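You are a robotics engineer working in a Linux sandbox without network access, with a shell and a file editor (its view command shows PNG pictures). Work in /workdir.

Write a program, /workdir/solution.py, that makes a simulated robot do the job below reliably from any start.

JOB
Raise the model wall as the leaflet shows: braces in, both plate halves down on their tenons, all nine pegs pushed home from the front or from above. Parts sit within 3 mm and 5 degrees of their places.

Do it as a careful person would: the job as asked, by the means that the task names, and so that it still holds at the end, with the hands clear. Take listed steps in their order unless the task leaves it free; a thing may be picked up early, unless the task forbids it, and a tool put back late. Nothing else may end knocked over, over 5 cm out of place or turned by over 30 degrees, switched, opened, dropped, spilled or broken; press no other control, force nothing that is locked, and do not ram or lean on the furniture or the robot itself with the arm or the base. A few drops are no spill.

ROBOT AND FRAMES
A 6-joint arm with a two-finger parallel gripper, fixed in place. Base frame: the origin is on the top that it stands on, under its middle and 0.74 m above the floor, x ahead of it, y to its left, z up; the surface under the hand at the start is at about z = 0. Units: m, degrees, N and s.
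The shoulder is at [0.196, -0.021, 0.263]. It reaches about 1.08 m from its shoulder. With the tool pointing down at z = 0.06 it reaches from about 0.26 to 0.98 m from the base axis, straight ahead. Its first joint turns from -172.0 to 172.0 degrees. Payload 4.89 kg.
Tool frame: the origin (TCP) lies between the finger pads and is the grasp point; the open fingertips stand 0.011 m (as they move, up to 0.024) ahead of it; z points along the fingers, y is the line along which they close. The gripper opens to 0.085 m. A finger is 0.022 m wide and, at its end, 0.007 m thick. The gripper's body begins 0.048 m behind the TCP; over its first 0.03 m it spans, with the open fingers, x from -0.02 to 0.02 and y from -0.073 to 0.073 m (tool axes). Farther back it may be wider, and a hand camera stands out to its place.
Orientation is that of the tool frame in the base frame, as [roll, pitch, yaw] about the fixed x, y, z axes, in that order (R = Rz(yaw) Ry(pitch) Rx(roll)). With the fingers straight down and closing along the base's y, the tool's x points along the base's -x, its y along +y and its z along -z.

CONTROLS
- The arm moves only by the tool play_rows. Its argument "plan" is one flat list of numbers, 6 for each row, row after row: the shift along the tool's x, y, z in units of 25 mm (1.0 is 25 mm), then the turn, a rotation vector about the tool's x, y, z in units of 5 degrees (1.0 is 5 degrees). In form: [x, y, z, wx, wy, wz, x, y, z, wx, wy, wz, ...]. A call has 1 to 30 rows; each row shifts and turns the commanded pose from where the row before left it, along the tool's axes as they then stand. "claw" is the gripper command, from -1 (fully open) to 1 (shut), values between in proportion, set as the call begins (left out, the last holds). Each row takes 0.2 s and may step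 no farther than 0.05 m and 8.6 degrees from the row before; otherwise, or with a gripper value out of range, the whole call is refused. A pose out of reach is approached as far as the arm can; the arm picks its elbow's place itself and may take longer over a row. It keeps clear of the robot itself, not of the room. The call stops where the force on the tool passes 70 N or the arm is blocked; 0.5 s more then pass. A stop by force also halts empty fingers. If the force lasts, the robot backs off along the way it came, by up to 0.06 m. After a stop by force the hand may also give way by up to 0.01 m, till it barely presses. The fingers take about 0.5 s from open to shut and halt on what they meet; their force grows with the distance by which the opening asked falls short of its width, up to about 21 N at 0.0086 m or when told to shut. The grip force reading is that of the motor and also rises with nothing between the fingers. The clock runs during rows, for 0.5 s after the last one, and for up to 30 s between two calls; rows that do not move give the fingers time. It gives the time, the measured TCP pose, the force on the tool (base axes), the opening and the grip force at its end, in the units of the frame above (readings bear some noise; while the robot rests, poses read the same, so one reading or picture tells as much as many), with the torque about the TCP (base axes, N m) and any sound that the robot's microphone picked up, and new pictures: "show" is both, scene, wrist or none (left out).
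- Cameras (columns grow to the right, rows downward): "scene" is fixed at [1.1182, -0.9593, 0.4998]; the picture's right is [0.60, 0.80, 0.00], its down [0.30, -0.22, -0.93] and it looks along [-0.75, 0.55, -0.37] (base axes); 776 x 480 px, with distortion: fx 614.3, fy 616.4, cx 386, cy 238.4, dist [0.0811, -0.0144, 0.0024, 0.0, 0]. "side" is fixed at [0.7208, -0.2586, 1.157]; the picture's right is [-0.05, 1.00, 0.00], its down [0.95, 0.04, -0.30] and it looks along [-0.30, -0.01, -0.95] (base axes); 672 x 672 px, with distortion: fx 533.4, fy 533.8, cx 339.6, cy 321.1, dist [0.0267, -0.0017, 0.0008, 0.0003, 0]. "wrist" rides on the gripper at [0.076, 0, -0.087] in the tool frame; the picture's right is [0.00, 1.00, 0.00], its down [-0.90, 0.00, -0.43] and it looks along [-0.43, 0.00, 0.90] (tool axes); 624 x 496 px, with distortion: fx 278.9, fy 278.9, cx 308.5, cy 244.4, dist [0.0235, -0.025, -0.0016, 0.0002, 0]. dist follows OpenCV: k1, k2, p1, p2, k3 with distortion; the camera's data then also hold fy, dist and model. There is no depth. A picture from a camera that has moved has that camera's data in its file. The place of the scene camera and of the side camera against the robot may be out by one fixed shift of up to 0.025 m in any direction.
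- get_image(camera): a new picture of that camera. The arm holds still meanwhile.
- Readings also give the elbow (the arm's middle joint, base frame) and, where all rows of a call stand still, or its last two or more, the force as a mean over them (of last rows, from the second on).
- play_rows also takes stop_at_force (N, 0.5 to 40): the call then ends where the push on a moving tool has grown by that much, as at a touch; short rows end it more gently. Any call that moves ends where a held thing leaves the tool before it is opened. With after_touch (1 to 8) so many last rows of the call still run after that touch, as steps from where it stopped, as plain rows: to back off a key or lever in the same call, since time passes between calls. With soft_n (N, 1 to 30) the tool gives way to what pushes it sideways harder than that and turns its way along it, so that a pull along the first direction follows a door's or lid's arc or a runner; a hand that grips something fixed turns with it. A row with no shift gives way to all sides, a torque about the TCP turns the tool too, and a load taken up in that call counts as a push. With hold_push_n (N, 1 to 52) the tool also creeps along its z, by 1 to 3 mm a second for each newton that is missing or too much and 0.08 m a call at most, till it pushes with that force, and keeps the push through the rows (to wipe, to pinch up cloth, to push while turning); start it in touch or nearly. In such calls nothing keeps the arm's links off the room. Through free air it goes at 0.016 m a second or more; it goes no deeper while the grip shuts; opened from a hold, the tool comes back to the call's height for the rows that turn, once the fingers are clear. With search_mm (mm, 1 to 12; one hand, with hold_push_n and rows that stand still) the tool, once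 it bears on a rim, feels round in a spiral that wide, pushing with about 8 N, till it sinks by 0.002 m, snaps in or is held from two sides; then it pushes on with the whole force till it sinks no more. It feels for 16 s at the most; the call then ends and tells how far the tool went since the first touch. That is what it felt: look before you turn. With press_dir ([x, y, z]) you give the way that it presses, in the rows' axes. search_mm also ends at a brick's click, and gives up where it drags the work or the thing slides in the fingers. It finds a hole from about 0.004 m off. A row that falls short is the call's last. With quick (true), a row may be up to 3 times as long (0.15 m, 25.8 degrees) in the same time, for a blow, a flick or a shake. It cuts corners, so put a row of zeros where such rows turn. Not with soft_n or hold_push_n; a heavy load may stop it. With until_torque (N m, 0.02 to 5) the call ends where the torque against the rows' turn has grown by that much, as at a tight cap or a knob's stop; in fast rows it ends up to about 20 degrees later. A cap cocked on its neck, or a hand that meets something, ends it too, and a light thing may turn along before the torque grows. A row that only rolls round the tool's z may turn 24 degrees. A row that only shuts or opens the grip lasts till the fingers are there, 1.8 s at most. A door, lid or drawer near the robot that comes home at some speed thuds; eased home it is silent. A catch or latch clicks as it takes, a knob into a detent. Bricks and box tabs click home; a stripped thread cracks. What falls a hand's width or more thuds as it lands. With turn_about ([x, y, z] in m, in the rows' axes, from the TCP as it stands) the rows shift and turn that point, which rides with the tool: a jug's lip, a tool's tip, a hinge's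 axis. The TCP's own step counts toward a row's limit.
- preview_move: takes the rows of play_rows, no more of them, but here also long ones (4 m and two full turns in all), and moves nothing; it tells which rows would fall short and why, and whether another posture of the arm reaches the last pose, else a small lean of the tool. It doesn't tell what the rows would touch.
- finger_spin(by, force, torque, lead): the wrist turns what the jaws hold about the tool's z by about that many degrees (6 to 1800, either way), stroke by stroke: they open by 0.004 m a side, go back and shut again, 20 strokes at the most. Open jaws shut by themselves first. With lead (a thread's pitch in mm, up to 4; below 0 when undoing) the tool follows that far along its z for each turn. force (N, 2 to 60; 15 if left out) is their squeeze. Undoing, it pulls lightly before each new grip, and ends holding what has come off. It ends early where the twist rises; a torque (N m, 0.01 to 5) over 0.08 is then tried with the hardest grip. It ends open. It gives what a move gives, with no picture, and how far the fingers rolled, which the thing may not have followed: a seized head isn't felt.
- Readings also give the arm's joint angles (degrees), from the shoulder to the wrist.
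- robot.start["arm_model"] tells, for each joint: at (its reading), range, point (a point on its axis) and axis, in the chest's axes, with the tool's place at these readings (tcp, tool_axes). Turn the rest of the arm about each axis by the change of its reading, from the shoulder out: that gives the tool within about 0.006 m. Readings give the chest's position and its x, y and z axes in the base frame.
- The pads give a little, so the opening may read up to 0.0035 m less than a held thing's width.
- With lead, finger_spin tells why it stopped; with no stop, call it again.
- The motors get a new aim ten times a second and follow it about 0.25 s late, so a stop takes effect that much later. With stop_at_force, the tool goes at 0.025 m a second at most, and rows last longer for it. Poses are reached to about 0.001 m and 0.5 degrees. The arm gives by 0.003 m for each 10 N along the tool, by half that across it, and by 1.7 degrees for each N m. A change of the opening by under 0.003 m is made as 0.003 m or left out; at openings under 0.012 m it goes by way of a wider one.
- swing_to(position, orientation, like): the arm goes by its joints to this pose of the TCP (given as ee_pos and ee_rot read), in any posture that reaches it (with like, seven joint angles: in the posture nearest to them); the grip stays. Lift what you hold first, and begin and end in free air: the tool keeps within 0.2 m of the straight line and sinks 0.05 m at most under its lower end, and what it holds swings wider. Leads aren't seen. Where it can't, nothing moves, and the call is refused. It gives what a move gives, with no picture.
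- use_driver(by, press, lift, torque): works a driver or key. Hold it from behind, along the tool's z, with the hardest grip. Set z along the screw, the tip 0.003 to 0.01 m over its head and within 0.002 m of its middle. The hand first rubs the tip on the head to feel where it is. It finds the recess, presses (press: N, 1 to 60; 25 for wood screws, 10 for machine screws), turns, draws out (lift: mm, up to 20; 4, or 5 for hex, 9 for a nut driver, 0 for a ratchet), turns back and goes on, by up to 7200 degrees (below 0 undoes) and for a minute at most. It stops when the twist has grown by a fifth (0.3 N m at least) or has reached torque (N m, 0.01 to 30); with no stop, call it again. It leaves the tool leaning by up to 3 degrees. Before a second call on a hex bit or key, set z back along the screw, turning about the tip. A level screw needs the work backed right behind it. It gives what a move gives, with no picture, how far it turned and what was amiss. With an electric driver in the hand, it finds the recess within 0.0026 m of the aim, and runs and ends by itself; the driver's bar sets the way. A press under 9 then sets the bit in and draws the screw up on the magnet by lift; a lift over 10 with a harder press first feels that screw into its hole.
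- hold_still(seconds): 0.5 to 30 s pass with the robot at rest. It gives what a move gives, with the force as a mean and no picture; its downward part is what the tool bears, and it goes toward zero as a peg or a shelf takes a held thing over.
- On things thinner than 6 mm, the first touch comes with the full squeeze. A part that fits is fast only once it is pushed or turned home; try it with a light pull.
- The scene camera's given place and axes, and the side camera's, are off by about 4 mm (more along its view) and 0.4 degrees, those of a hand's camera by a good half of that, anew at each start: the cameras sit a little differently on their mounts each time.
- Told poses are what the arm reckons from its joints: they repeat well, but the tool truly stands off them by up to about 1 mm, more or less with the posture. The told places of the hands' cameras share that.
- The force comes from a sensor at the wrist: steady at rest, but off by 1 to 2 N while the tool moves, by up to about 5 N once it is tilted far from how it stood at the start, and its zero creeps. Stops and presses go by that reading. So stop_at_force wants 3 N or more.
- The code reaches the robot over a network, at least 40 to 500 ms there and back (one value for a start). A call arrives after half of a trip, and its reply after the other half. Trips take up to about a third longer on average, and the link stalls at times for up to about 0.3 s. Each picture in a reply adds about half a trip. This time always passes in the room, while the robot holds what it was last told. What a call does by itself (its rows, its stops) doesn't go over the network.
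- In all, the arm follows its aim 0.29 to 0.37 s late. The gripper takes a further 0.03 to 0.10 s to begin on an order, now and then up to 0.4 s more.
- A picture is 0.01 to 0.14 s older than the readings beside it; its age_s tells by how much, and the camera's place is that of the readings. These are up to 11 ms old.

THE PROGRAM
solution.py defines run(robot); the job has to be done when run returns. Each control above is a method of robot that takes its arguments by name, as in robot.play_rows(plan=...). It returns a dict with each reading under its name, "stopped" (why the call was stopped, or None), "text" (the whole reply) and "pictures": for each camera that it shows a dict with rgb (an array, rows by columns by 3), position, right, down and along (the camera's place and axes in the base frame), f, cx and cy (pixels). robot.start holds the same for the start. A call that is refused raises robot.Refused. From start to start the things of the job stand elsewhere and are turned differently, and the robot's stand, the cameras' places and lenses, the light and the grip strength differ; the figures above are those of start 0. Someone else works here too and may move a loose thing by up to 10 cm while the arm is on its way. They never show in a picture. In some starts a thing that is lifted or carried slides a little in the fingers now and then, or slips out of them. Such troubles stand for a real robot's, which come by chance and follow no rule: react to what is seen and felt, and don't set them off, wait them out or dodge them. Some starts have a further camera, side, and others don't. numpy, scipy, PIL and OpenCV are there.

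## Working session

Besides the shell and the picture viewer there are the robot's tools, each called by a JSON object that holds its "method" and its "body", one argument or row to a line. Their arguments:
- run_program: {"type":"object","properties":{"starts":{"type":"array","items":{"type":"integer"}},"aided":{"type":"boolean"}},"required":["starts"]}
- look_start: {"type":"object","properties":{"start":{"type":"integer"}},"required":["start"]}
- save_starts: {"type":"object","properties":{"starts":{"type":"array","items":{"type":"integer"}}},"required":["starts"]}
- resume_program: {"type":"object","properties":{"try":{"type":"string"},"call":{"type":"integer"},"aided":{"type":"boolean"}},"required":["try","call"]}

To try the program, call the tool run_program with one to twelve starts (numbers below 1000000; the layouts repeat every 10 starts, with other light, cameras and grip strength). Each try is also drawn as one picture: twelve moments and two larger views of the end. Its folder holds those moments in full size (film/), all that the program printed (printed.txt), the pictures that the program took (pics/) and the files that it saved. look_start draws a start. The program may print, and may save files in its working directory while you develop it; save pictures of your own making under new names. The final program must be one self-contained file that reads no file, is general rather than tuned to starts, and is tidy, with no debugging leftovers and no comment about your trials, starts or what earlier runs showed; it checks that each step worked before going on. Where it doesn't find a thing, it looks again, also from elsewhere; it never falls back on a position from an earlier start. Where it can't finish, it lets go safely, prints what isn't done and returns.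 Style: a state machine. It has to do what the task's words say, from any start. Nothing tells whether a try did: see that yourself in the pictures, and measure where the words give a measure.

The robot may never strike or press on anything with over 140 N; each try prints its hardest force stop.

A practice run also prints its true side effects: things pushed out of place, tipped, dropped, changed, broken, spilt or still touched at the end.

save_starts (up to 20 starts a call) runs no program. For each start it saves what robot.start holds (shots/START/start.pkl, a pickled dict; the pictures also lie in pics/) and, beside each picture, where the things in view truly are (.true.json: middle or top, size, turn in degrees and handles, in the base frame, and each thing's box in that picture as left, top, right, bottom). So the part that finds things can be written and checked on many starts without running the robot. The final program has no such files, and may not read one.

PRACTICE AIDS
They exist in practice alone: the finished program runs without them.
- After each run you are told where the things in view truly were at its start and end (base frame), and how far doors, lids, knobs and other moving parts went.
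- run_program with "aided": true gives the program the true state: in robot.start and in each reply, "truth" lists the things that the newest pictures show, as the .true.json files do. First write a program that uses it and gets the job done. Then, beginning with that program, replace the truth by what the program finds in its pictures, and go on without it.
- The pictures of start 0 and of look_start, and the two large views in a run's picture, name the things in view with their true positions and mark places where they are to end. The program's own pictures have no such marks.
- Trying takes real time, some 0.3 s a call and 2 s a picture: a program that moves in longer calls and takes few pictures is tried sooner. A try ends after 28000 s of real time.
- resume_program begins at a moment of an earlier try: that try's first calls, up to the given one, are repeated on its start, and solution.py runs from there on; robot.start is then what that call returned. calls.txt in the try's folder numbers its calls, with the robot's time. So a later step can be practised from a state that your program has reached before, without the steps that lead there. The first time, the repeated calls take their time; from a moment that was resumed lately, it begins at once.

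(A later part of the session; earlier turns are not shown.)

```bash
cd /workdir; cat src/90_builder.py
```

```text
# ---------------------------------------------------------------- the job, as a state machine

HOVER = 0.06
FEED_FORCE = {POST: 9, BRACE: 6, LOWER: 9, UPPER: 9, PEG: 11}
BIAS = {BRACE: 0.6 * EZ, UPPER: 0.7 * EX}  # A post's mortise rises as the post gives way; the laps must miss each other (mm).
PRESS_FORCES = (14, 28, 48)  # If none of these gets a part home, it is drawn out and set again.
SEATED = 1.8 * MM  # A part that lacks no more than this is home.
NUDGES = [(0, 0), (0, 0), (0, 1), (1, 0), (-1, 0), (0, -1), (1, 1), (-1, 1), (1, -1), (-1, -1), (0, 2), (2, 0), (-2, 0), (0, -2)]
MOST_FAILURES, MOST_SETBACKS, MOST_INSPECTIONS = 12, 50, 5
MOST_SECONDS = 7200


class Builder:
    """Each state is a method that does one step, checks it, and returns the next state."""

    def __init__(self, robot):
        self.bench = Bench(robot)
        self.arm, self.room = self.bench.arm, self.bench.room
        self.steps = leaflet()
        self.places = [place for step in self.steps for place in step]
        self.place, self.job, self.trouble = self.places[0], None, None
        self.spot = None  # Where a part was last known to be.
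        self.origin = None  # The pose in which the held part lay.
        self.views, self.way_out = [], []
        self.misses, self.presses, self.refusals = collections.Counter(), collections.Counter(), collections.Counter()
        self.setbacks = self.inspections = self.lost = 0
        self.chance = np.random.default_rng(0)
        self.inspected = self.squared = False

    def run(self):
        state = self.survey
        while state:
            state = self.step(state)

    def step(self, state):
        try:
            return state()
        except Exception as trouble:  # Whatever it is, the hand still has to let go safely.
            print(f"Setback in {state.__name__}: {trouble}")
            self.trouble, self.setbacks = trouble, self.setbacks + 1
            self.place.failures += not isinstance(trouble, Slipped)
            if state == self.finish:
                return self.report
            return self.recover if self.setbacks < MOST_SETBACKS else self.finish

    @property
    def planner(self):
        return Planner(self.room, self.bench.wall, self.misses)

    @property
    def way(self):
        return self.bench.sill.pose[:3, :3] @ self.place.way

    def lacking(self, T):
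        """How far a part at this pose is from being home, at its worst joint."""
        tips = apply(inverse(self.place.seat), self.place.tips)
        return ((apply(self.bench.seat(self.place), tips) - apply(T, tips)) @ self.way).max()

    def stations(self):
        return self.place.stations(self.bench.seat(self.place) @ inverse(self.room.held.pose), self.bench.sill.pose)

    # ---- the usual round

    def survey(self):
        self.bench.survey(0.58 - 0.05 * (self.setbacks % 3))
        return self.search

    def choose(self):
        """Picks the next place of the leaflet's first unfinished step, and the part for it."""
        step = next((step for step in self.steps if not all(place.home for place in step)), [])
        todo = sorted((place for place in step if not place.home and place.failures < MOST_FAILURES), key=lambda place: place.failures // 3)
        if not todo or self.arm.reply["t"] > MOST_SECONDS:
            return self.finish if self.inspected or self.inspections >= MOST_INSPECTIONS else self.inspect
        self.place = place = next((place for place in todo if place.part), todo[0])
        self.job, self.spot, self.inspected = None, None, False
        if place.part and place.shape is not BRACE and self.presses[place] < len(PRESS_FORCES):
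            return self.press
        if place.shape is PEG and place.way[2] and not self.squared:
            return self.square
        self.job = self.planner.best(place, [place.part]) if place.part else self.plan([p for p in todo if not p.part])
        if not self.job:
            return self.shove
        self.place = self.job.place
        self.place.failures += self.job.berth is not None
        return self.sight_tenons if place.shape in PLATES and self.job.berth is None and not place.part else self.approach

    def plan(self, todo):
        """The first that can be done: a part as the kit offers it, a stray peg back to its block, any part, a part laid anew."""
        planner, place, bench = self.planner, todo[0], self.bench
        parts = list(filter(planner.uncovered, bench.loose(place.shape)))
        strays = [part for part in parts if part not in bench.stocked]

        def jobs():
            if place.shape is POST:
                yield planner.first(todo, parts)
            if place.shape is PEG:
                yield planner.best(place, [part for part in parts if part not in strays])
                yield from (planner.restocking(place, part, bench.free_holes()) for part in strays)
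            yield planner.best(place, parts)
            yield from (planner.restaging(place, part) for part in strays)

        return next(filter(None, jobs()), None)

    def sight_tenons(self):
        """Measures from above the tenons that the plate will hide. A brace whose tenon would miss has to be set again."""
        bench, place = self.bench, self.place
        views = bench.wall_views(*[(place.tips.mean(0), 0.2, slant - EZ, -EY) for slant in (0.4 * EY, -0.1 * EY)])
        bench.fit_wall(views, place)
        bench.fit_hosts(views, place)
        for host in place.hosts:
            bench.remember(host.part)
        for host, tip in zip(place.hosts, place.tips):
            if host.shape is BRACE and host.failures < 3:
                brace, post = (apply(bench.built[p.part] @ inverse(p.seat), tip) - tip for p in (host, host.hosts[0]))
                host.home = -brace @ host.way < 3.5 * MM and abs(brace[1] - post[1]) < 2.2 * MM
        return self.approach if all(host.home for host in place.hosts) else self.choose

    def square(self):
        """Pinches the lap, so that the plate halves come into line and their holes meet."""
        arm, tool = self.arm, self.planner.pinching()
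        self.squared = True
        if tool is not None:
            arm.grip(LAP_OPENING)
            self.bench.travel(tool @ shift(z=-HOVER))
            if arm.play(line(arm.aim, tool, 5 * MM), rest=1, stop_at_force=6) and apart(arm.tool, tool)[0] > 4 * MM:
                raise Trouble("the fingers met something")
            arm.grip(0)
            self.squared = arm.opening < (2 * HALF_DEPTH + 1.5) * MM
            self.withdraw()
        if not self.squared:
            raise Trouble("the plate halves don't come into line")
        return self.choose

    def approach(self):
        """Goes over the part and looks whether it still lies there."""
        bench, part, grip = self.bench, self.job.part, self.job.grip
        self.spot = part.centre
        self.arm.grip(self.job.opening)
        views = [bench.travel(part.pose @ grip.taking @ shift(z=-HOVER))]
        whole = bench.loose(BLOCK)[0] if part in bench.stocked else part
        gone = whole if not bench.still_there(whole, views) else part if whole is not part and bench.standing(part, views) < 0.4 else None
        if gone:
            self.job = None
            if part is self.place.part:
                raise Amiss(f"{self.place.name} isn't where it was left")
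            bench.forget(gone)
            raise Trouble("the part has been moved")
        return self.grasp

    def grasp(self):
        """Closes on the part. A lying peg is so low that the fingertips first feel for what it lies on."""
        arm, job, part = self.arm, self.job, self.job.part
        goal = part.pose @ job.grip.taking
        lying = part.shape is PEG and part not in self.bench.stocked and part is not self.place.part
        stopped = arm.play(line(arm.aim, moved(goal, 3 * MM * lying * EZ), 5 * MM), rest=1, stop_at_force=6)
        if stopped and (inverse(arm.tool) @ goal)[2, 3] > (6 if lying else 2) * MM:
            raise Trouble("the fingers met something")
        if lying:
            arm.feed(-EZ, 9 * MM, 3)
            arm.play([arm.tool], rest=1)
        short = (inverse(arm.tool) @ goal)[:3, 3] * (not lying)
        arm.grip(0)
        if abs(arm.opening - job.grip.width) > 3.5 * MM:
            if lying:
                self.bench.forget(part)
            raise Trouble("the fingers didn't close on the part")
        self.origin = part.pose @ inverse(job.symmetry)
        part.pose, part.held, self.room.held = shift(short[0], 0, short[2]) @ inverse(job.symmetry @ job.grip.pose), True, part
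        self.bench.stocked = [peg for peg in self.bench.stocked if peg is not part]
        if part is not self.place.part:
            return self.lift
        self.place.part, self.origin, self.views = None, None, []
        self.place.failures += 1
        del self.bench.built[part], self.presses[self.place]
        return self.back_out

    def lift(self):
        arm = self.arm
        self.way_out = [moved(arm.aim, HOVER * EZ)]
        if arm.play(line(arm.aim, self.way_out[0], 5 * MM), rest=1, stop_at_force=25):
            raise Trouble("the part doesn't come free")
        self.bench.fit_load(arm.picture())
        return self.carry if self.job.berth is None else self.set_down if self.job.hole is None else self.restock

    def carry(self):
        """Brings the part to where its joint is in sight."""
        tool = self.bench.wall @ self.place.seat @ inverse(self.room.held.pose)
        self.way_out = []
        self.views = [self.bench.travel(self.place.stations(tool, self.bench.wall)[0])]
        self.bench.fit_load(self.views[0])
        self.bench.fit_joint(self.views, self.place)
        self.refusals.clear()
        return self.present

    def present(self):
        """Goes on towards the joint's mouth and measures again."""
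        stops = [self.arm.aim] + self.stations()
        if self.room.clearance(stops[-1], self.arm.opening, self.room.held) < 0:
            raise Trouble("the part can't be set as it is held")
        self.way_out = stops[::-1]
        self.views.append(self.arm.look(path(stops, 6 * MM)))
        self.bench.fit_load(self.views[-1])
        self.bench.fit_joint(self.views, self.place)
        return self.insert

    def insert(self):
        """Feeds the part in with a light push. After a refusal it is nudged aside or, for a peg that got in part way, aslant."""
        arm, place, part, wall = self.arm, self.place, self.room.held, self.bench.sill.pose
        across = np.delete(np.eye(3), np.abs(place.way).argmax(), 0) @ wall[:3, :3].T
        aside, aslant = (np.array(NUDGES[self.refusals[inside]]) @ across for inside in (False, True))
        seat = moved(self.bench.seat(place), (1.2 * aside + wall[:3, :3] @ BIAS.get(place.shape, np.zeros(3))) * MM)
        lean = np.cross(self.way, 3.5 * wall[:3, :3] @ place.draw + 2.5 * aslant)
        mouth = place.mouth(seat @ inverse(part.pose), wall)

        def course(ahead):
            """The slant is given up once the peg's tip is through the tenon."""
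            share = np.clip((34 * MM - ahead) / (10 * MM), 0, 1)
            return about(seat[:3, 3], lean, share * min(np.linalg.norm(lean), 5.5)) @ moved(mouth, ahead * self.way)

        self.way_out = [mouth] + self.stations()[::-1]
        arm.settle(course(0), apply(part.pose @ inverse(place.seat), place.tips), self.way)
        drift = arm.aim @ inverse(course(0))
        arm.feed(self.way, self.lacking(part.at(arm.tool)) + 6 * MM, FEED_FORCE[place.shape], lambda ahead: drift @ course(ahead))
        with contextlib.suppress(Trouble):  # The joint may hide most of the part by now.
            self.bench.fit_load(arm.picture())
        lacking = self.lacking(part.at(arm.tool))
        if lacking < (min(8 + 1.5 * self.refusals[True], 16) if place.shape is PEG else 3) * MM:
            return self.release
        self.refusals[place.shape is PEG and lacking < 30 * MM] += 1
        if max(self.refusals.values()) == len(NUDGES):
            raise Trouble(f"{place.name} doesn't go in")
        return self.back_out

    def back_out(self):
        """Draws the part out of its joint, for another go."""
        arm = self.arm
        out = moved(arm.aim, -(self.place.travel + self.place.CLEAR - self.lacking(self.room.held.at(arm.aim))) * self.way)
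        self.views[1:] = [arm.look(path([arm.aim, out, self.stations()[-1]], 4 * MM))]
        self.bench.fit_load(self.views[-1])
        self.bench.fit_joint(self.views, self.place)
        return self.insert

    def release(self):
        arm, part = self.arm, self.room.held
        beyond = 0 if part.shape is PEG else max(-self.lacking(part.at(arm.tool)), 0)
        arm.play([moved(arm.tool, -beyond * self.way)], rest=1)
        self.enter(part)
        self.views = [self.withdraw(part)]
        return self.check

    def enter(self, part):
        """Counts the held part to the wall."""
        place = self.place
        part.pose, part.held, self.room.held = part.at(self.arm.tool), False, None
        place.part, self.bench.built[part] = part, place.seat
        if place.shape is PEG:
            spun = axes(place.seat[:3, 2], self.bench.sill.pose[:3, :3].T @ part.pose[:3, 0])
            self.bench.built[part] = pose(place.seat[:3, 3], spun)

    def withdraw(self, part=None):
        """Opens as wide as there is room for, backs off and takes a picture."""
        arm = self.arm
        others = [thing for thing in self.room.things if thing is not part]
        roomy = [room for room in JAW_ROOMS if self.room.hand_gap(arm.tool, arm.opening + room, others) > 1 * MM]
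        arm.grip(arm.opening + max(roomy, default=min(JAW_ROOMS)))
        return arm.look(line(arm.aim, arm.aim @ shift(z=-0.05), 0.01))

    def gauge(self, views, guesses):
        """Measures how deep the place's part sits, starting from what it may lack; false if it doesn't show."""
        place, part, bench = self.place, self.place.part, self.bench
        bench.fit_joint(views, place)
        fits = []
        for lacking in guesses:
            part.pose = moved(bench.seat(place) @ inverse(place.seat) @ bench.built[part], -lacking * self.way)
            support = bench.fit_seated(place, views, 2.5)
            fits.append((support * (self.lacking(part.pose) > -4 * MM), part.pose))
        support, part.pose = max(fits, key=lambda fit: fit[0])
        place.home = support > 0.5 and self.lacking(part.pose) < SEATED + 0.5 * MM * place.failures * (place.shape is BRACE)
        if place.home and place.shape is BRACE:
            bench.remember(part)
        return support > 0.5

    def check(self):
        """Sees whether the part just set is there, and home."""
        place = self.place
        views = self.bench.place_views(place) if place.shape in PLATES or self.presses[place] > 1 else self.views
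        if not self.gauge(views, [max(self.lacking(place.part.pose), 0)]):
            raise Amiss(f"{place.name} doesn't show where it belongs")
        self.misses.clear()
        self.spot = None
        return self.choose

    def press(self):
        """Pushes a part home with the shut fingertips, harder each time."""
        arm, place, part = self.arm, self.place, self.place.part
        lacking = max(self.lacking(part.pose), 0)
        top = {PEG: (0, 0, PEG_HEAD), POST: (0, 0, POST_HEIGHT + 21)}.get(place.shape) or (BALANCE[place.shape], 0, PLATE_HEIGHT)
        square = pose(apply(part.pose, np.array(top) * MM), axes(self.way, self.bench.sill.pose[:3, 0]))
        tools = [square @ turn(EZ, roll) @ turn(EY, lean) @ shift(z=-fingertip(0)) for lean in (0, 15, -15) for roll in range(0, 360, 30)]
        costs = [self.planner.difficulty([moved(tool, lacking * self.way), moved(tool, -0.04 * self.way)], 0, part)
                 + apart(tool, arm.tool)[1] / 200 + 40 * (1 - tool[:3, 2] @ self.way) for tool in tools]
        if min(costs) == np.inf:
            raise Trouble(f"{place.name} can't be reached")
        tool, force = tools[np.argmin(costs)], PRESS_FORCES[self.presses[place]]
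        self.presses[place] += 1
        arm.grip(0)
        self.bench.travel(moved(tool, -0.01 * self.way))
        arm.feed(self.way, 0.01 + lacking + 0.02, force)
        part.pose = moved(part.pose, np.clip((arm.tool[:3, 3] - tool[:3, 3]) @ self.way, 0, lacking) * self.way)
        self.views = [arm.look(line(arm.aim, moved(tool, -0.03 * self.way), 0.006))]
        return self.check

    def inspect(self):
        """Looks from the side at each part that no later part locks in, and forgets those that are gone."""
        self.inspections += self.trouble is None
        for place in self.places[::-1]:
            if place.part and not any(place in other.hosts and other.part for other in self.places):
                self.place = place
                if not any(self.shows(aside) for aside in (0, 0.5, -0.5)):
                    self.spot = apply(self.bench.wall @ place.seat, place.shape.centre)
                    self.bench.forget(place.part)
                    place.part, place.home = None, False
        self.inspected = True
        return self.search

    def shows(self, aside):
        try:
            return self.gauge(self.bench.place_views(self.place, aside), np.arange(0, 0.75 * self.place.travel, 8 * MM))
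        except Amiss:
            return False

    # ---- when something has gone wrong

    def recover(self):
        """Gets the hand clear, then goes on with whatever is in doubt."""
        arm, part = self.arm, self.room.held
        if self.bench.wall is None:
            return self.survey
        if self.job:
            self.misses[self.job.grip] += 0.4 if isinstance(self.trouble, Slipped) else 2
        self.squared &= isinstance(self.trouble, Slipped)
        arm.play([], rest=2)
        if part and arm.opening > self.job.grip.width / 2:
            way_out, self.way_out = self.way_out, []
            arm.play(path([arm.aim] + way_out, 5 * MM), rest=1, stop_at_force=20)
            self.job.berth = self.job.hole = None
            return self.set_down
        doubtful = isinstance(self.trouble, Amiss)
        if part:
            self.spot = apply(arm.tool, part.centre)
            if np.linalg.norm(self.spot - apply(self.bench.wall @ self.place.seat, part.shape.centre)) < self.place.travel + 10 * MM:
                self.enter(part)
                doubtful = True
            else:
                self.bench.forget(part)
        if self.room.clearance(arm.tool, arm.opening) < 0.01:
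            self.withdraw()
        return self.inspect if doubtful else self.search

    def set_down(self):
        """Lays the held part on the bench, to be found and taken anew."""
        arm, part = self.arm, self.room.held
        self.way_out = []
        berths = itertools.chain([self.job.berth, self.origin], self.planner.berths(part))
        goals = (moved(berth @ inverse(part.pose), HOVER * EZ) for berth in berths if berth is not None)
        route = next(filter(None, map(self.bench.route, itertools.islice(goals, 12))), None)
        if route is None:
            raise Trouble("there is nowhere to lay the part")
        arm.move(route)
        arm.feed(-EZ, HOVER, 4)
        self.spot = apply(arm.tool, part.centre)
        self.bench.forget(part)
        self.withdraw()
        return self.inspect if isinstance(self.trouble, Amiss) else self.search

    def restock(self):
        """Stands the held peg in the block, where it can be taken like the others."""
        arm, bench, peg, block = self.arm, self.bench, self.room.held, self.bench.loose(BLOCK)[0]
        berth, hole = (inverse(block.pose) @ T for T in (self.job.berth, self.job.hole))
        self.way_out = []
        view = bench.travel(moved(self.job.berth @ inverse(peg.pose), 0.045 * EZ))
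        bench.fit_load(view)
        if not bench.still_there(block, [view]):
            raise Trouble("the block has been moved")
        goal = block.pose @ berth @ inverse(peg.pose)
        self.way_out = [arm.aim]
        arm.settle(moved(goal, (STOCK_DEPTH + 3 * MM) * EZ), apply(peg.pose, -PEG_SHANK * MM * EZ)[None], -EZ)
        arm.feed(-EZ, STOCK_DEPTH + 3 * MM, 4)
        if arm.tool[2, 3] - goal[2, 3] > 6 * MM:
            raise Trouble("the peg doesn't go into the block")
        peg.pose, peg.held, self.room.held = block.pose @ hole, False, None
        bench.stocked.append(peg)
        self.withdraw(peg)
        return self.choose

    def shove(self):
        """Pushes a part that can't be taken as it lies into the open. If that can't be done either, it is looked for anew."""
        arm, bench, place = self.arm, self.bench, self.place
        strays = [part for part in bench.loose(place.shape) if part not in bench.stocked]
        shove = next(filter(None, (self.planner.shoving(place, part, self.chance) for part in strays)), None)
        if shove is None:
            for part in strays:
                self.spot = part.centre
                bench.forget(part)
            raise Trouble(f"no part for {place.name} can be taken")
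        place.failures += 1
        self.spot = shove.part.centre
        arm.grip(0)
        bench.travel(moved(shove.tool, HOVER * EZ))
        if not arm.play(line(arm.aim, shove.tool, 5 * MM), rest=1, stop_at_force=6):
            arm.play(line(arm.aim, moved(shove.tool, shove.stroke), 5 * MM), rest=1, stop_at_force=15)
            self.spot = self.spot + arm.tool[:3, 3] - shove.tool[:3, 3]
        behind = moved(arm.aim, -3 * MM * unit(shove.stroke))
        bench.forget(shove.part)
        arm.move(path([arm.aim, behind, moved(behind, HOVER * EZ)], 0.01))
        return self.search

    def search(self):
        """Looks for what is missing; all over the bench only once for each loss, unless no work can go on without it."""
        bench = self.bench
        self.trouble = None
        thorough = len(bench.missing()) > self.lost or not bench.loose(self.place.shape)
        bench.search(self.spot, self.chance.uniform(0, 360) if thorough else None)
        self.spot, self.lost = None, len(bench.missing())
        return self.choose

    # ---- the end

    def finish(self):
        """Lets go of anything held and takes the hand clear."""
        if self.room.held:
            self.set_down()
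        if self.bench.wall is not None:
            self.bench.wall_views(((0, -0.05, 0.1), 0.42, -EZ, -EY))
        return self.report

    def report(self):
        undone = [place.name for place in self.places if not place.home]
        print("Not done: " + ", ".join(undone) if undone else "The wall is raised and pegged.")
        return None


def run(robot):
    Builder(robot).run()
```

```bash
cd /workdir; cat src/65_plan.py
```

```text
# ---------------------------------------------------------------- the leaflet's steps and the grips

class Place:
    """A part's seat in the wall's frame, the way in and its length, the points that lead, and the places that take it.

    For a peg, draw is the direction in which the tenon's hole lies off the plate's until the peg draws them together.
    """

    CLEAR = 3.2 * MM

    def __init__(self, name, shape, seat, way, travel, tips, hosts=(), draw=np.zeros(3)):
        self.name, self.shape, self.seat, self.hosts, self.draw = name, shape, seat, hosts, draw
        self.way, self.travel, self.tips = way, travel * MM, np.array(tips) * MM
        self.part, self.home, self.failures = None, False, 0

    def mouth(self, tool, wall):
        """The tool's pose just before the joint, given its pose at the seat."""
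        return moved(tool, -(self.travel + self.CLEAR) * wall[:3, :3] @ self.way)

    def stations(self, tool, wall):
        """The poses on the way there; the joint is measured from the first and the last."""
        mouth, way = self.mouth(tool, wall), wall[:3, :3] @ self.way
        if self.shape is BRACE:
            return [mouth @ shift(z=-0.05), mouth]
        if self.shape in PLATES:
            return [moved(mouth, -0.025 * way - 0.078 * wall[:3, 1]), moved(mouth, -0.015 * way), mouth]
        if self.shape is PEG:
            return [moved(mouth, -0.035 * way), moved(mouth, -0.02 * way)]
        return [moved(mouth, -0.025 * way), mouth]


def leaflet():
    """The leaflet's steps, each a list of places."""
    shoulder = SILL_TOP + POST_HEIGHT
    posts = [Place(f"the {name} post", POST, shift(x * MM, 0, SILL_TOP * MM), -EZ, 26, [(x, 0, SILL_TOP - 26)])
             for name, x in zip(("left", "middle", "right"), POSTS_X)]
    braces, draws = [], {}
    for number, (k, side) in enumerate(((0, 1), (1, -1), (1, 1), (2, -1)), 1):
        centre = np.array([POSTS_X[k] + side * (POST_WIDTH + BRACE_RUN) / 2, 0, shoulder - BRACE_RUN / 2]) * MM
        seat = pose(centre, axes(side * EY, side * EX + EZ))
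        braces.append(Place(f"brace {number}", BRACE, seat, -side * EX, 18.8, [(POSTS_X[k], 0, shoulder - BRACE_RUN)], [posts[k]]))
        draws[POSTS_X[k] + side * (POST_WIDTH // 2 + BRACE_RUN)] = unit(side * EX - EZ)
    lower = Place("the lower plate half", LOWER, shift(z=shoulder * MM), -EZ, 21, [(x, 0, shoulder) for x in LOWER_HOLES_X],
                  [posts[0], braces[0], braces[1], posts[1]])
    upper = Place("the upper plate half", UPPER, shift(z=shoulder * MM), -EZ, 24, [(x, 0, shoulder) for x in UPPER_HOLES_X],
                  [braces[2], braces[3], posts[2]])
    holes = [(upper, (s * LAP_PEG_X, 0, PLATE_HEIGHT), EZ) for s in (-1, 1)]
    holes += [(plate, (x, -HALF_DEPTH, PEG_HOLE_Z), -EY) for plate, row in ((lower, LOWER_HOLES_X), (upper, UPPER_HOLES_X)) for x in row]
    pegs = []
    for number, (plate, mouth, out) in enumerate(holes, 1):
        mouth = mouth + shoulder * EZ
        pegs.append(Place(f"peg {number}", PEG, pose(mouth * MM, axes(out, EX)), -out, PEG_SHANK, [mouth - PEG_SHANK * out],
                          [plate], draws.get(mouth[0], np.zeros(3))))
    return [posts, braces, [lower], [upper], pegs[:2], pegs[2:]]


class Grip:
    """The tool's pose in a part's frame, the width held, and how much less it is liked than the best.

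    With a roll, the hand leans sideways to take the part, which then turns to lie flat on the pads.
    """

    def __init__(self, centre, z, x, depth, width, cost, roll=0):
        self.width, self.cost = width * MM, cost
        middle, back = pose(np.array(centre) * MM, axes(z, x)), shift(z=depth * MM - fingertip(self.width))
        self.pose, self.taking = middle @ back, middle @ turn(EX, roll) @ back


def leaning(z, towards, degrees):
    return np.cos(degrees * DEG) * np.array(z) + np.sin(degrees * DEG) * np.array(towards)


def post_grips():
    for side, lean, height in itertools.product((EX, -EX, EY, -EY), (45, 37, 53, 30, 60, 22), (70, 55, 90, 110)):
        # No deeper than keeps the post's edge off the fingers' links.
        depth = min(10, 45 - (20 if side[0] else 22) / np.cos(lean * DEG) - 13 * np.tan(lean * DEG))
        yield Grip((0, 0, height), leaning(-side, -EZ, lean), -EZ, depth, 44 if side[0] else 40,
                   abs(lean - 42) / 15 + abs(height - 70) / 15 + max(0, -depth) / 12)


def brace_grips():
    for face, end, along, roll in itertools.product((1, -1), (1, -1), (0, 6, -6, 12, -12), (0, 7, -7, 14, -14)):
        yield Grip((along, 0, 0), -face * EZ, end * EX, 6.5 - abs(roll) * 0.28, 21, abs(along) / 12 + abs(roll) / 5, roll)


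def plate_grips(balance):
    for end, offset, lean in itertools.product((1, -1), (0, -12, 12, -25, 25), (0, 15, -15, 30, -30)):
        # Only the lap shows the camera how far a plate has slid along.
        blind = end * balance > 0 or end * lean < 0
        yield Grip((balance + offset, 0, PLATE_HEIGHT), leaning(-EZ, EX, lean), end * EX, 30, 44, abs(offset) / 8 + abs(lean) / 30 + 3 * blind)


def peg_grips():
    """Along the peg for one that stands, and across its head for one that lies."""
    for angle in range(0, 360, 45):
        side = leaning(EX, EY, angle)
        for lean, cost in ((0, 0), (-12, 0.3), (-24, 1), (-33, 2), (12, 2), (24, 4)):
            yield Grip((0, 0, 10), leaning(-EZ, side, lean), side, 6.5 - abs(lean) / 9, 13, cost)
        for lean, roll in itertools.product((-90, -105, -75, -60, 90, 105, 75, 60), (0, 8, -8, 15, -15)):
            along, across = np.cos(lean * DEG), abs(np.sin(lean * DEG))
            depth = (5 - 11 * abs(along + 0.085) - 0.26 * abs(roll)) / across
            yield Grip((0, 0, 10 - 10 * along), leaning(-EZ, side, lean), leaning(side, EZ, lean), depth, 13,
                       5 + (lean > 0) + abs(roll) / 8 + abs(along), roll)


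def stray_peg_grips():
    """By the shank or by both ends, for a peg whose head lies too close to something."""
    for angle, end in itertools.product(range(0, 360, 45), (1, -1)):
        side = leaning(EX, EY, angle)
        for lean in (0, 15, -15, 30, -30):
            yield Grip((0, 0, -20), leaning(side, EZ, lean - 5), end * EZ, 3 - abs(lean) / 5.2, 6.6, 7 + abs(lean) / 15)
        for aside, lean in itertools.product((0, 6, -6), (0, 15, -15)):
            across = np.cross(EZ, side)
            yield Grip(aside * across - 13 * EZ, leaning(side, across, lean), end * across, 1.5 - abs(lean) / 5, 62, 8 + abs(aside) / 6 + abs(lean) / 10)


def turning_grips(centre, sides):
    """Grips that only serve to lay a part down anew: for each side that it may lie on, the depth and the width."""
    for (side, depth, width), end, lean in itertools.product(sides, (1, -1), (0, 20, -20)):
        yield Grip(centre, leaning(side, EX, lean), end * EX, depth, width, abs(lean) / 15)


BALANCE = {LOWER: -119, UPPER: 128}
MIDDLES = {POST: 70 * EZ, BRACE: 0 * EZ, PEG: 4 * EZ, **{plate: x * EX + 24 * EZ for plate, x in BALANCE.items()}}
GRIPS = {POST: list(post_grips()), BRACE: list(brace_grips()), PEG: list(peg_grips()),
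         **{plate: list(plate_grips(x)) for plate, x in BALANCE.items()}}
TURNING_GRIPS = {BRACE: list(turning_grips((0, 0, 0), [(EY, -4, 18), (-EY, -4, 18)])), PEG: list(stray_peg_grips()),
                 **{plate: list(turning_grips((x, 0, 24), [(EY, 0, 48), (-EY, 0, 48), (EZ, -2, 44)])) for plate, x in BALANCE.items()}}
SYMMETRIES = {POST: [np.eye(4), turn(EZ, 180)], BRACE: [np.eye(4), turn(EY, 180)], LOWER: [np.eye(4)], UPPER: [np.eye(4)],
              PEG: [turn(EZ, angle) for angle in range(0, 360, 45)]}

JAW_ROOMS = {14 * MM: 0, 9 * MM: 0.4, 5.5 * MM: 1.2}  # How much wider than a part the jaws may open, and the cost.
BERTHS = list(itertools.product((-0.1, 0.05, -0.25, 0.2, -0.4, 0.35), (-0.2, -0.14)))  # Where to lay parts (the wall's frame).
SHOVE_STEP = 0.01
LAP_OPENING = 66 * MM
STOCK_DEPTH = 22 * MM  # How far a peg is put into the block; it drops the rest.


def middle(part):
    return apply(part.pose, MIDDLES[part.shape] * MM)


def slides(part, contact, step):
    """How far a part has moved on the bench after each step of a fingertip that sticks to it."""
    motion, drag = np.eye(4), 0.55 * part.shape.radius
    while True:
        pivot = apply(motion, middle(part))
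        lever = np.cross(EZ, apply(motion, contact) - pivot) / drag
        slide = np.linalg.solve(np.eye(3) + np.outer(lever, lever), step)
        motion = pose(slide) @ about(pivot, EZ, lever @ slide / drag / DEG) @ motion
        yield motion


class Handling:
    """One way to bring a part to a place or, with a berth, to another pose on the bench or in a hole of the block."""

    def __init__(self, place, part, grip, opening, cost, symmetry=np.eye(4), berth=None, hole=None):
        self.place, self.part, self.grip, self.opening = place, part, grip, opening
        self.cost, self.symmetry, self.berth, self.hole = cost, symmetry, berth, hole


class Shove:
    """A push on a part by the shut fingertips: the tool's pose before it, and its shift."""

    def __init__(self, part, tool, stroke, cost):
        self.part, self.tool, self.stroke, self.cost = part, tool, stroke, cost


class Planner:
    """Chooses which part goes where next, and how it is held. Misses are extra costs for grips that have failed."""

    def __init__(self, room, wall, misses):
        self.room, self.wall, self.misses = room, wall, misses

    def difficulty(self, poses, opening, part):
        """A cost for working at these poses: infinite if one is blocked, and high if they are cramped."""
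        cost, kinematics = 0.0, self.room.kinematics
        for tool in poses:
            clearance = self.room.clearance(tool, opening, ignore=[part])
            if clearance < 1 * MM:
                return np.inf
            slack = kinematics.slack(kinematics.solve(tool))
            cost = max(cost, max(0, 1 - clearance / (8 * MM)) + 4 * max(0, 1 - slack / 12) ** 2 + 0.6 * max(0, 1 - slack / 30))
        return cost

    def uncovered(self, part):
        """Whether the part can go straight up."""
        others = [thing for thing in self.room.things if thing is not part and thing.shape is not BLOCK]
        return all(self.room.load_gap(shift(z=up * MM), Thing(part.shape, part.pose, held=True), others) > -1.5 * MM for up in (8, 20, 40, 60))

    def picking(self, part, grip):
        """The cost of taking the part by this grip, and how far to open for it."""
        tool = part.pose @ grip.taking
        options = [(np.inf, 0.0)]
        if part.lowest > 0.08 or tool[2, 2] < -0.4 and lowest_of_hand(tool, grip.width) > part.lowest + 0.5 * MM:
            for room, cost in JAW_ROOMS.items():
                opening = grip.width + room
                if cost < min(options)[0] and self.room.hand_gap(tool, opening, [part]) > 0.5 * MM:
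                    options.append((cost + self.difficulty([tool, tool @ shift(z=-0.06), moved(tool, 0.06 * EZ)], opening, part), opening))
        return min(options)

    def placing(self, place, part, tool_in_part, width):
        tool = self.wall @ place.seat @ tool_in_part
        last = moved(tool, -4 * MM * (place.shape is PEG) * self.wall[:3, :3] @ place.way)
        way_in = [last, place.mouth(tool, self.wall), place.stations(tool, self.wall)[0]]
        cost = self.difficulty(way_in + [last @ shift(z=-0.05)], width + 7 * MM, part)
        load = Thing(place.shape, inverse(tool_in_part), held=True)
        return cost if cost < np.inf and min(self.room.load_room(T, load) for T in way_in) > 0.012 else np.inf

    def best(self, place, parts):
        """The best way to bring one of these parts to the place, or None."""
        best, bound, placings = None, np.inf, {}
        for grip, part in itertools.product(sorted(GRIPS[place.shape], key=lambda g: g.cost), parts):
            cost = grip.cost + self.misses[grip]
            picking, opening = self.picking(part, grip) if cost < bound else (np.inf, 0)
            cost += picking
            for symmetry in SYMMETRIES[place.shape][:1 if part is place.part else None]:
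                if cost < bound:
                    key = (np.round(symmetry @ grip.pose, 4) + 0.0).tobytes()
                    if key not in placings:
                        placings[key] = self.placing(place, part, symmetry @ grip.pose, grip.width)
                    if cost + placings[key] < bound:
                        bound = cost + placings[key]
                        best = Handling(place, part, grip, opening, bound, symmetry)
        return best

    def first(self, places, parts):
        """The handling to begin with so that the other parts can still be fetched and set."""
        known = {}

        def outlook(places, parts):
            if not places or not parts:
                return 0.0, None
            if (places, parts) not in known:
                options = [(1e4, None)]
                for place, part in itertools.product(places, parts):
                    handling = self.best(place, [part])
                    if handling:
                        lying, part.pose = part.pose, self.wall @ place.seat
                        options.append((handling.cost ** 2 + outlook(places - {place}, parts - {part})[0] * 0.99, handling))
                        part.pose = lying
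                known[places, parts] = min(options, key=lambda option: option[0])
            return known[places, parts]

        return outlook(frozenset(places), frozenset(parts))[1]

    def rests(self, part, sides):
        """Poses in which the part could lie clear of all else, with one of these sides down."""
        others = [thing for thing in self.room.things if thing is not part]
        for (x, y), yaw, side in itertools.product(BERTHS, range(0, 360, 30), sides):
            rest = shift(x, y) @ turn(EZ, yaw) @ resting(part.shape, nearest_side(part.shape, side))
            if bench_margin(apply(rest, part.shape.corners)) > 0.03 and self.room.gap(apply(self.wall @ rest, part.shape.outline), others) > 0.03:
                yield self.wall @ rest

    def laying(self, part, hold, width, rest):
        """The cost of letting the part go so that it comes to this rest, and its pose when it is let go.

        Where the hand would have to lie on the bench, the part is left on its edge to tip over.
        """
        tool, berth, opening = rest @ hold, rest, width + 9 * MM
        for tilt in (32, 37, 42) if abs(tool[2, 2]) < 0.3 else ():
            berth = about(apply(rest, part.shape.centre), np.cross((rest @ hold)[:3, 2], -EZ), tilt) @ rest
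            tool = berth @ hold
            if lowest_of_hand(tool, opening) > Thing(part.shape, berth).lowest - 1 * MM:
                break
        if tool[2, 2] > -0.4:
            return np.inf, None
        lift = EZ * max(-Thing(part.shape, berth).lowest, 1.5 * MM - lowest_of_hand(tool, opening))
        tool = moved(tool, lift)
        return self.difficulty([tool, tool @ shift(z=-0.06), moved(tool, 0.06 * EZ)], opening, part), moved(berth, lift)

    def berths(self, held):
        """Poses in which a held part may be let go."""
        hold = inverse(held.pose)
        for rest in self.rests(held, [hold[:3, 2]]):
            cost, berth = self.laying(held, hold, 44 * MM, rest)
            if cost < 1:
                yield berth

    def takes(self, place, part):
        """The ways to pick a part up, wherever it is to go."""
        for grip in GRIPS[part.shape] + TURNING_GRIPS.get(part.shape, []):
            cost, opening = self.picking(part, grip)
            if cost < np.inf:
                yield Handling(place, part, grip, opening, grip.cost + self.misses[grip] + cost)

    def restocking(self, place, part, holes):
        """A way to stand a stray peg in one of these holes of the block, or None."""
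        def options():
            for take in sorted((take for take in self.takes(place, part) if take.grip in GRIPS[PEG]), key=lambda take: take.cost)[:8]:
                for hole, symmetry in itertools.product(holes, SYMMETRIES[PEG]):
                    berth = hole @ symmetry @ shift(z=PEG_SHANK * MM - STOCK_DEPTH)
                    tool = berth @ take.grip.pose
                    cost = self.difficulty([tool, tool @ shift(z=-0.05), moved(tool, 0.045 * EZ)], take.grip.width + 9 * MM, part)
                    if cost < np.inf:
                        yield Handling(place, part, take.grip, take.opening, take.cost + cost, berth=berth, hole=hole)

        return min(itertools.islice(options(), 150), key=lambda option: option.cost, default=None)

    def pinching(self):
        """The tool's pose for pinching the lap from above, or None."""
        top = self.wall @ shift(z=(SILL_TOP + POST_HEIGHT + PLATE_HEIGHT) * MM)
        grips = [Grip((0, 0, 0), leaning(-EZ, EX, lean), end * EX, 36, 44, abs(lean) / 20) for lean in (0, 20, -20) for end in (1, -1)]
        costs = [grip.cost + self.difficulty([top @ grip.pose, top @ grip.pose @ shift(z=-0.06)], LAP_OPENING, None) for grip in grips]
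        return top @ grips[np.argmin(costs)].pose if min(costs) < np.inf else None

    def restaging(self, place, part):
        """A way to lay a part down anew so that it can then be brought to the place, or None."""
        takes = sorted(self.takes(place, part), key=lambda take: take.cost)[:6]
        # A plate that lies upside down is turned over in two goes.
        halfway = part.shape in PLATES and part.pose[2, 2] < -0.5
        sides = [EY, -EY] if halfway else {BRACE: [-EZ, EZ], LOWER: [-EZ], UPPER: [-EZ]}.get(part.shape, [-part.pose[2, :3]])

        def options():
            for rest in self.rests(part, sides):
                layings = [(*self.laying(part, take.grip.pose, take.grip.width, rest), take) for take in takes]
                cost, berth, take = min(layings, key=lambda laying: laying[0] + laying[2].cost)
                lying, part.pose = part.pose, rest
                onward = cost < np.inf and (take if halfway else self.best(place, [part]))
                part.pose = lying
                if onward:
                    yield Handling(place, part, take.grip, take.opening, take.cost + cost + onward.cost, berth=berth)

        return min(itertools.islice(options(), 10), key=lambda option: option.cost, default=None) if takes else None

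    def pushers(self, part, contact, way, distance):
        """The ways to push a part this far, from behind a point in it."""
        across = np.cross(EZ, way)
        leans = [(0, 0)] + list(itertools.product((20, 40), range(0, 360, 45)))
        for (lean, bearing), x in itertools.product(leans, (way, -way, across, -across)):
            tool = pose(contact, axes(leaning(-EZ, leaning(way, across, bearing), lean), x)) @ shift(z=-fingertip(0))
            tool = moved(tool, (max(part.lowest + 2.5 * MM, contact[2] - 6 * MM) - lowest_of_hand(tool, 0)) * EZ)
            while (gap := self.room.hand_gap(tool, 0, [part])) < 3 * MM:
                tool = moved(tool, -(4 * MM - gap) * way)
            stroke = (distance + gap) * way
            cost = self.difficulty([moved(tool, s * stroke) for s in (0, 0.5, 1)] + [moved(tool, 0.06 * EZ)], 0, part)
            if cost < np.inf:
                yield Shove(part, tool, stroke, cost + abs(lean) / 40)

    def freeing(self, place, part, contact, way):
        """How far a part has to be pushed at this point till it can be picked up, or None."""
        lying, others = part.pose, [thing for thing in self.room.things + self.room.fixtures if thing is not part]

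        def room(motion):
            points = apply(motion @ lying, part.shape.outline)
            return np.array([self.room.gap(points, others), bench_margin(apply(inverse(self.wall), points))])

        least, freed = np.minimum(room(np.eye(4)), (0, 0.03)) - 4 * MM, []
        for count, motion in enumerate(slides(part, contact, SHOVE_STEP * way), 1):
            if count > 18 or len(freed) == 3 or (room(motion) < least).any():
                break
            part.pose = motion @ flat(part)
            if count > 2 and self.room.gap(apply(part.pose, part.shape.outline), others) > -4 * MM and any(self.takes(place, part)):
                freed.append(count * SHOVE_STEP)
            part.pose = lying
        return max(freed, default=None)

    def shoving(self, place, part, rng):
        """A push after which a part could be picked up, or None. Chance varies it, as parts go astray when pushed."""
        length = unit(part.pose[:3, part.shape.half.argmax()] * (1, 1, 0) + 1e-6 * EX)
        options = []
        for angle, along in [(0, 0), (180, 0), *itertools.product((90, -90, 65, -65, 115, -115), (0, 0.4, -0.4, 0.8, -0.8))]:
            way = leaning(length, np.cross(EZ, length), angle)
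            contact = middle(part) + along * part.shape.half.max() * length
            distance = any(self.pushers(part, contact, way, 0.02)) and self.freeing(place, part, contact, way)
            for shove in itertools.islice(self.pushers(part, contact, way, distance), 4) if distance else ():
                options.append((shove.cost + 10 * distance + abs(along) + 0.5 * (angle % 90 > 0) + rng.uniform(), shove))
        return min(options, key=lambda option: option[0], default=(0, None))[1]
```

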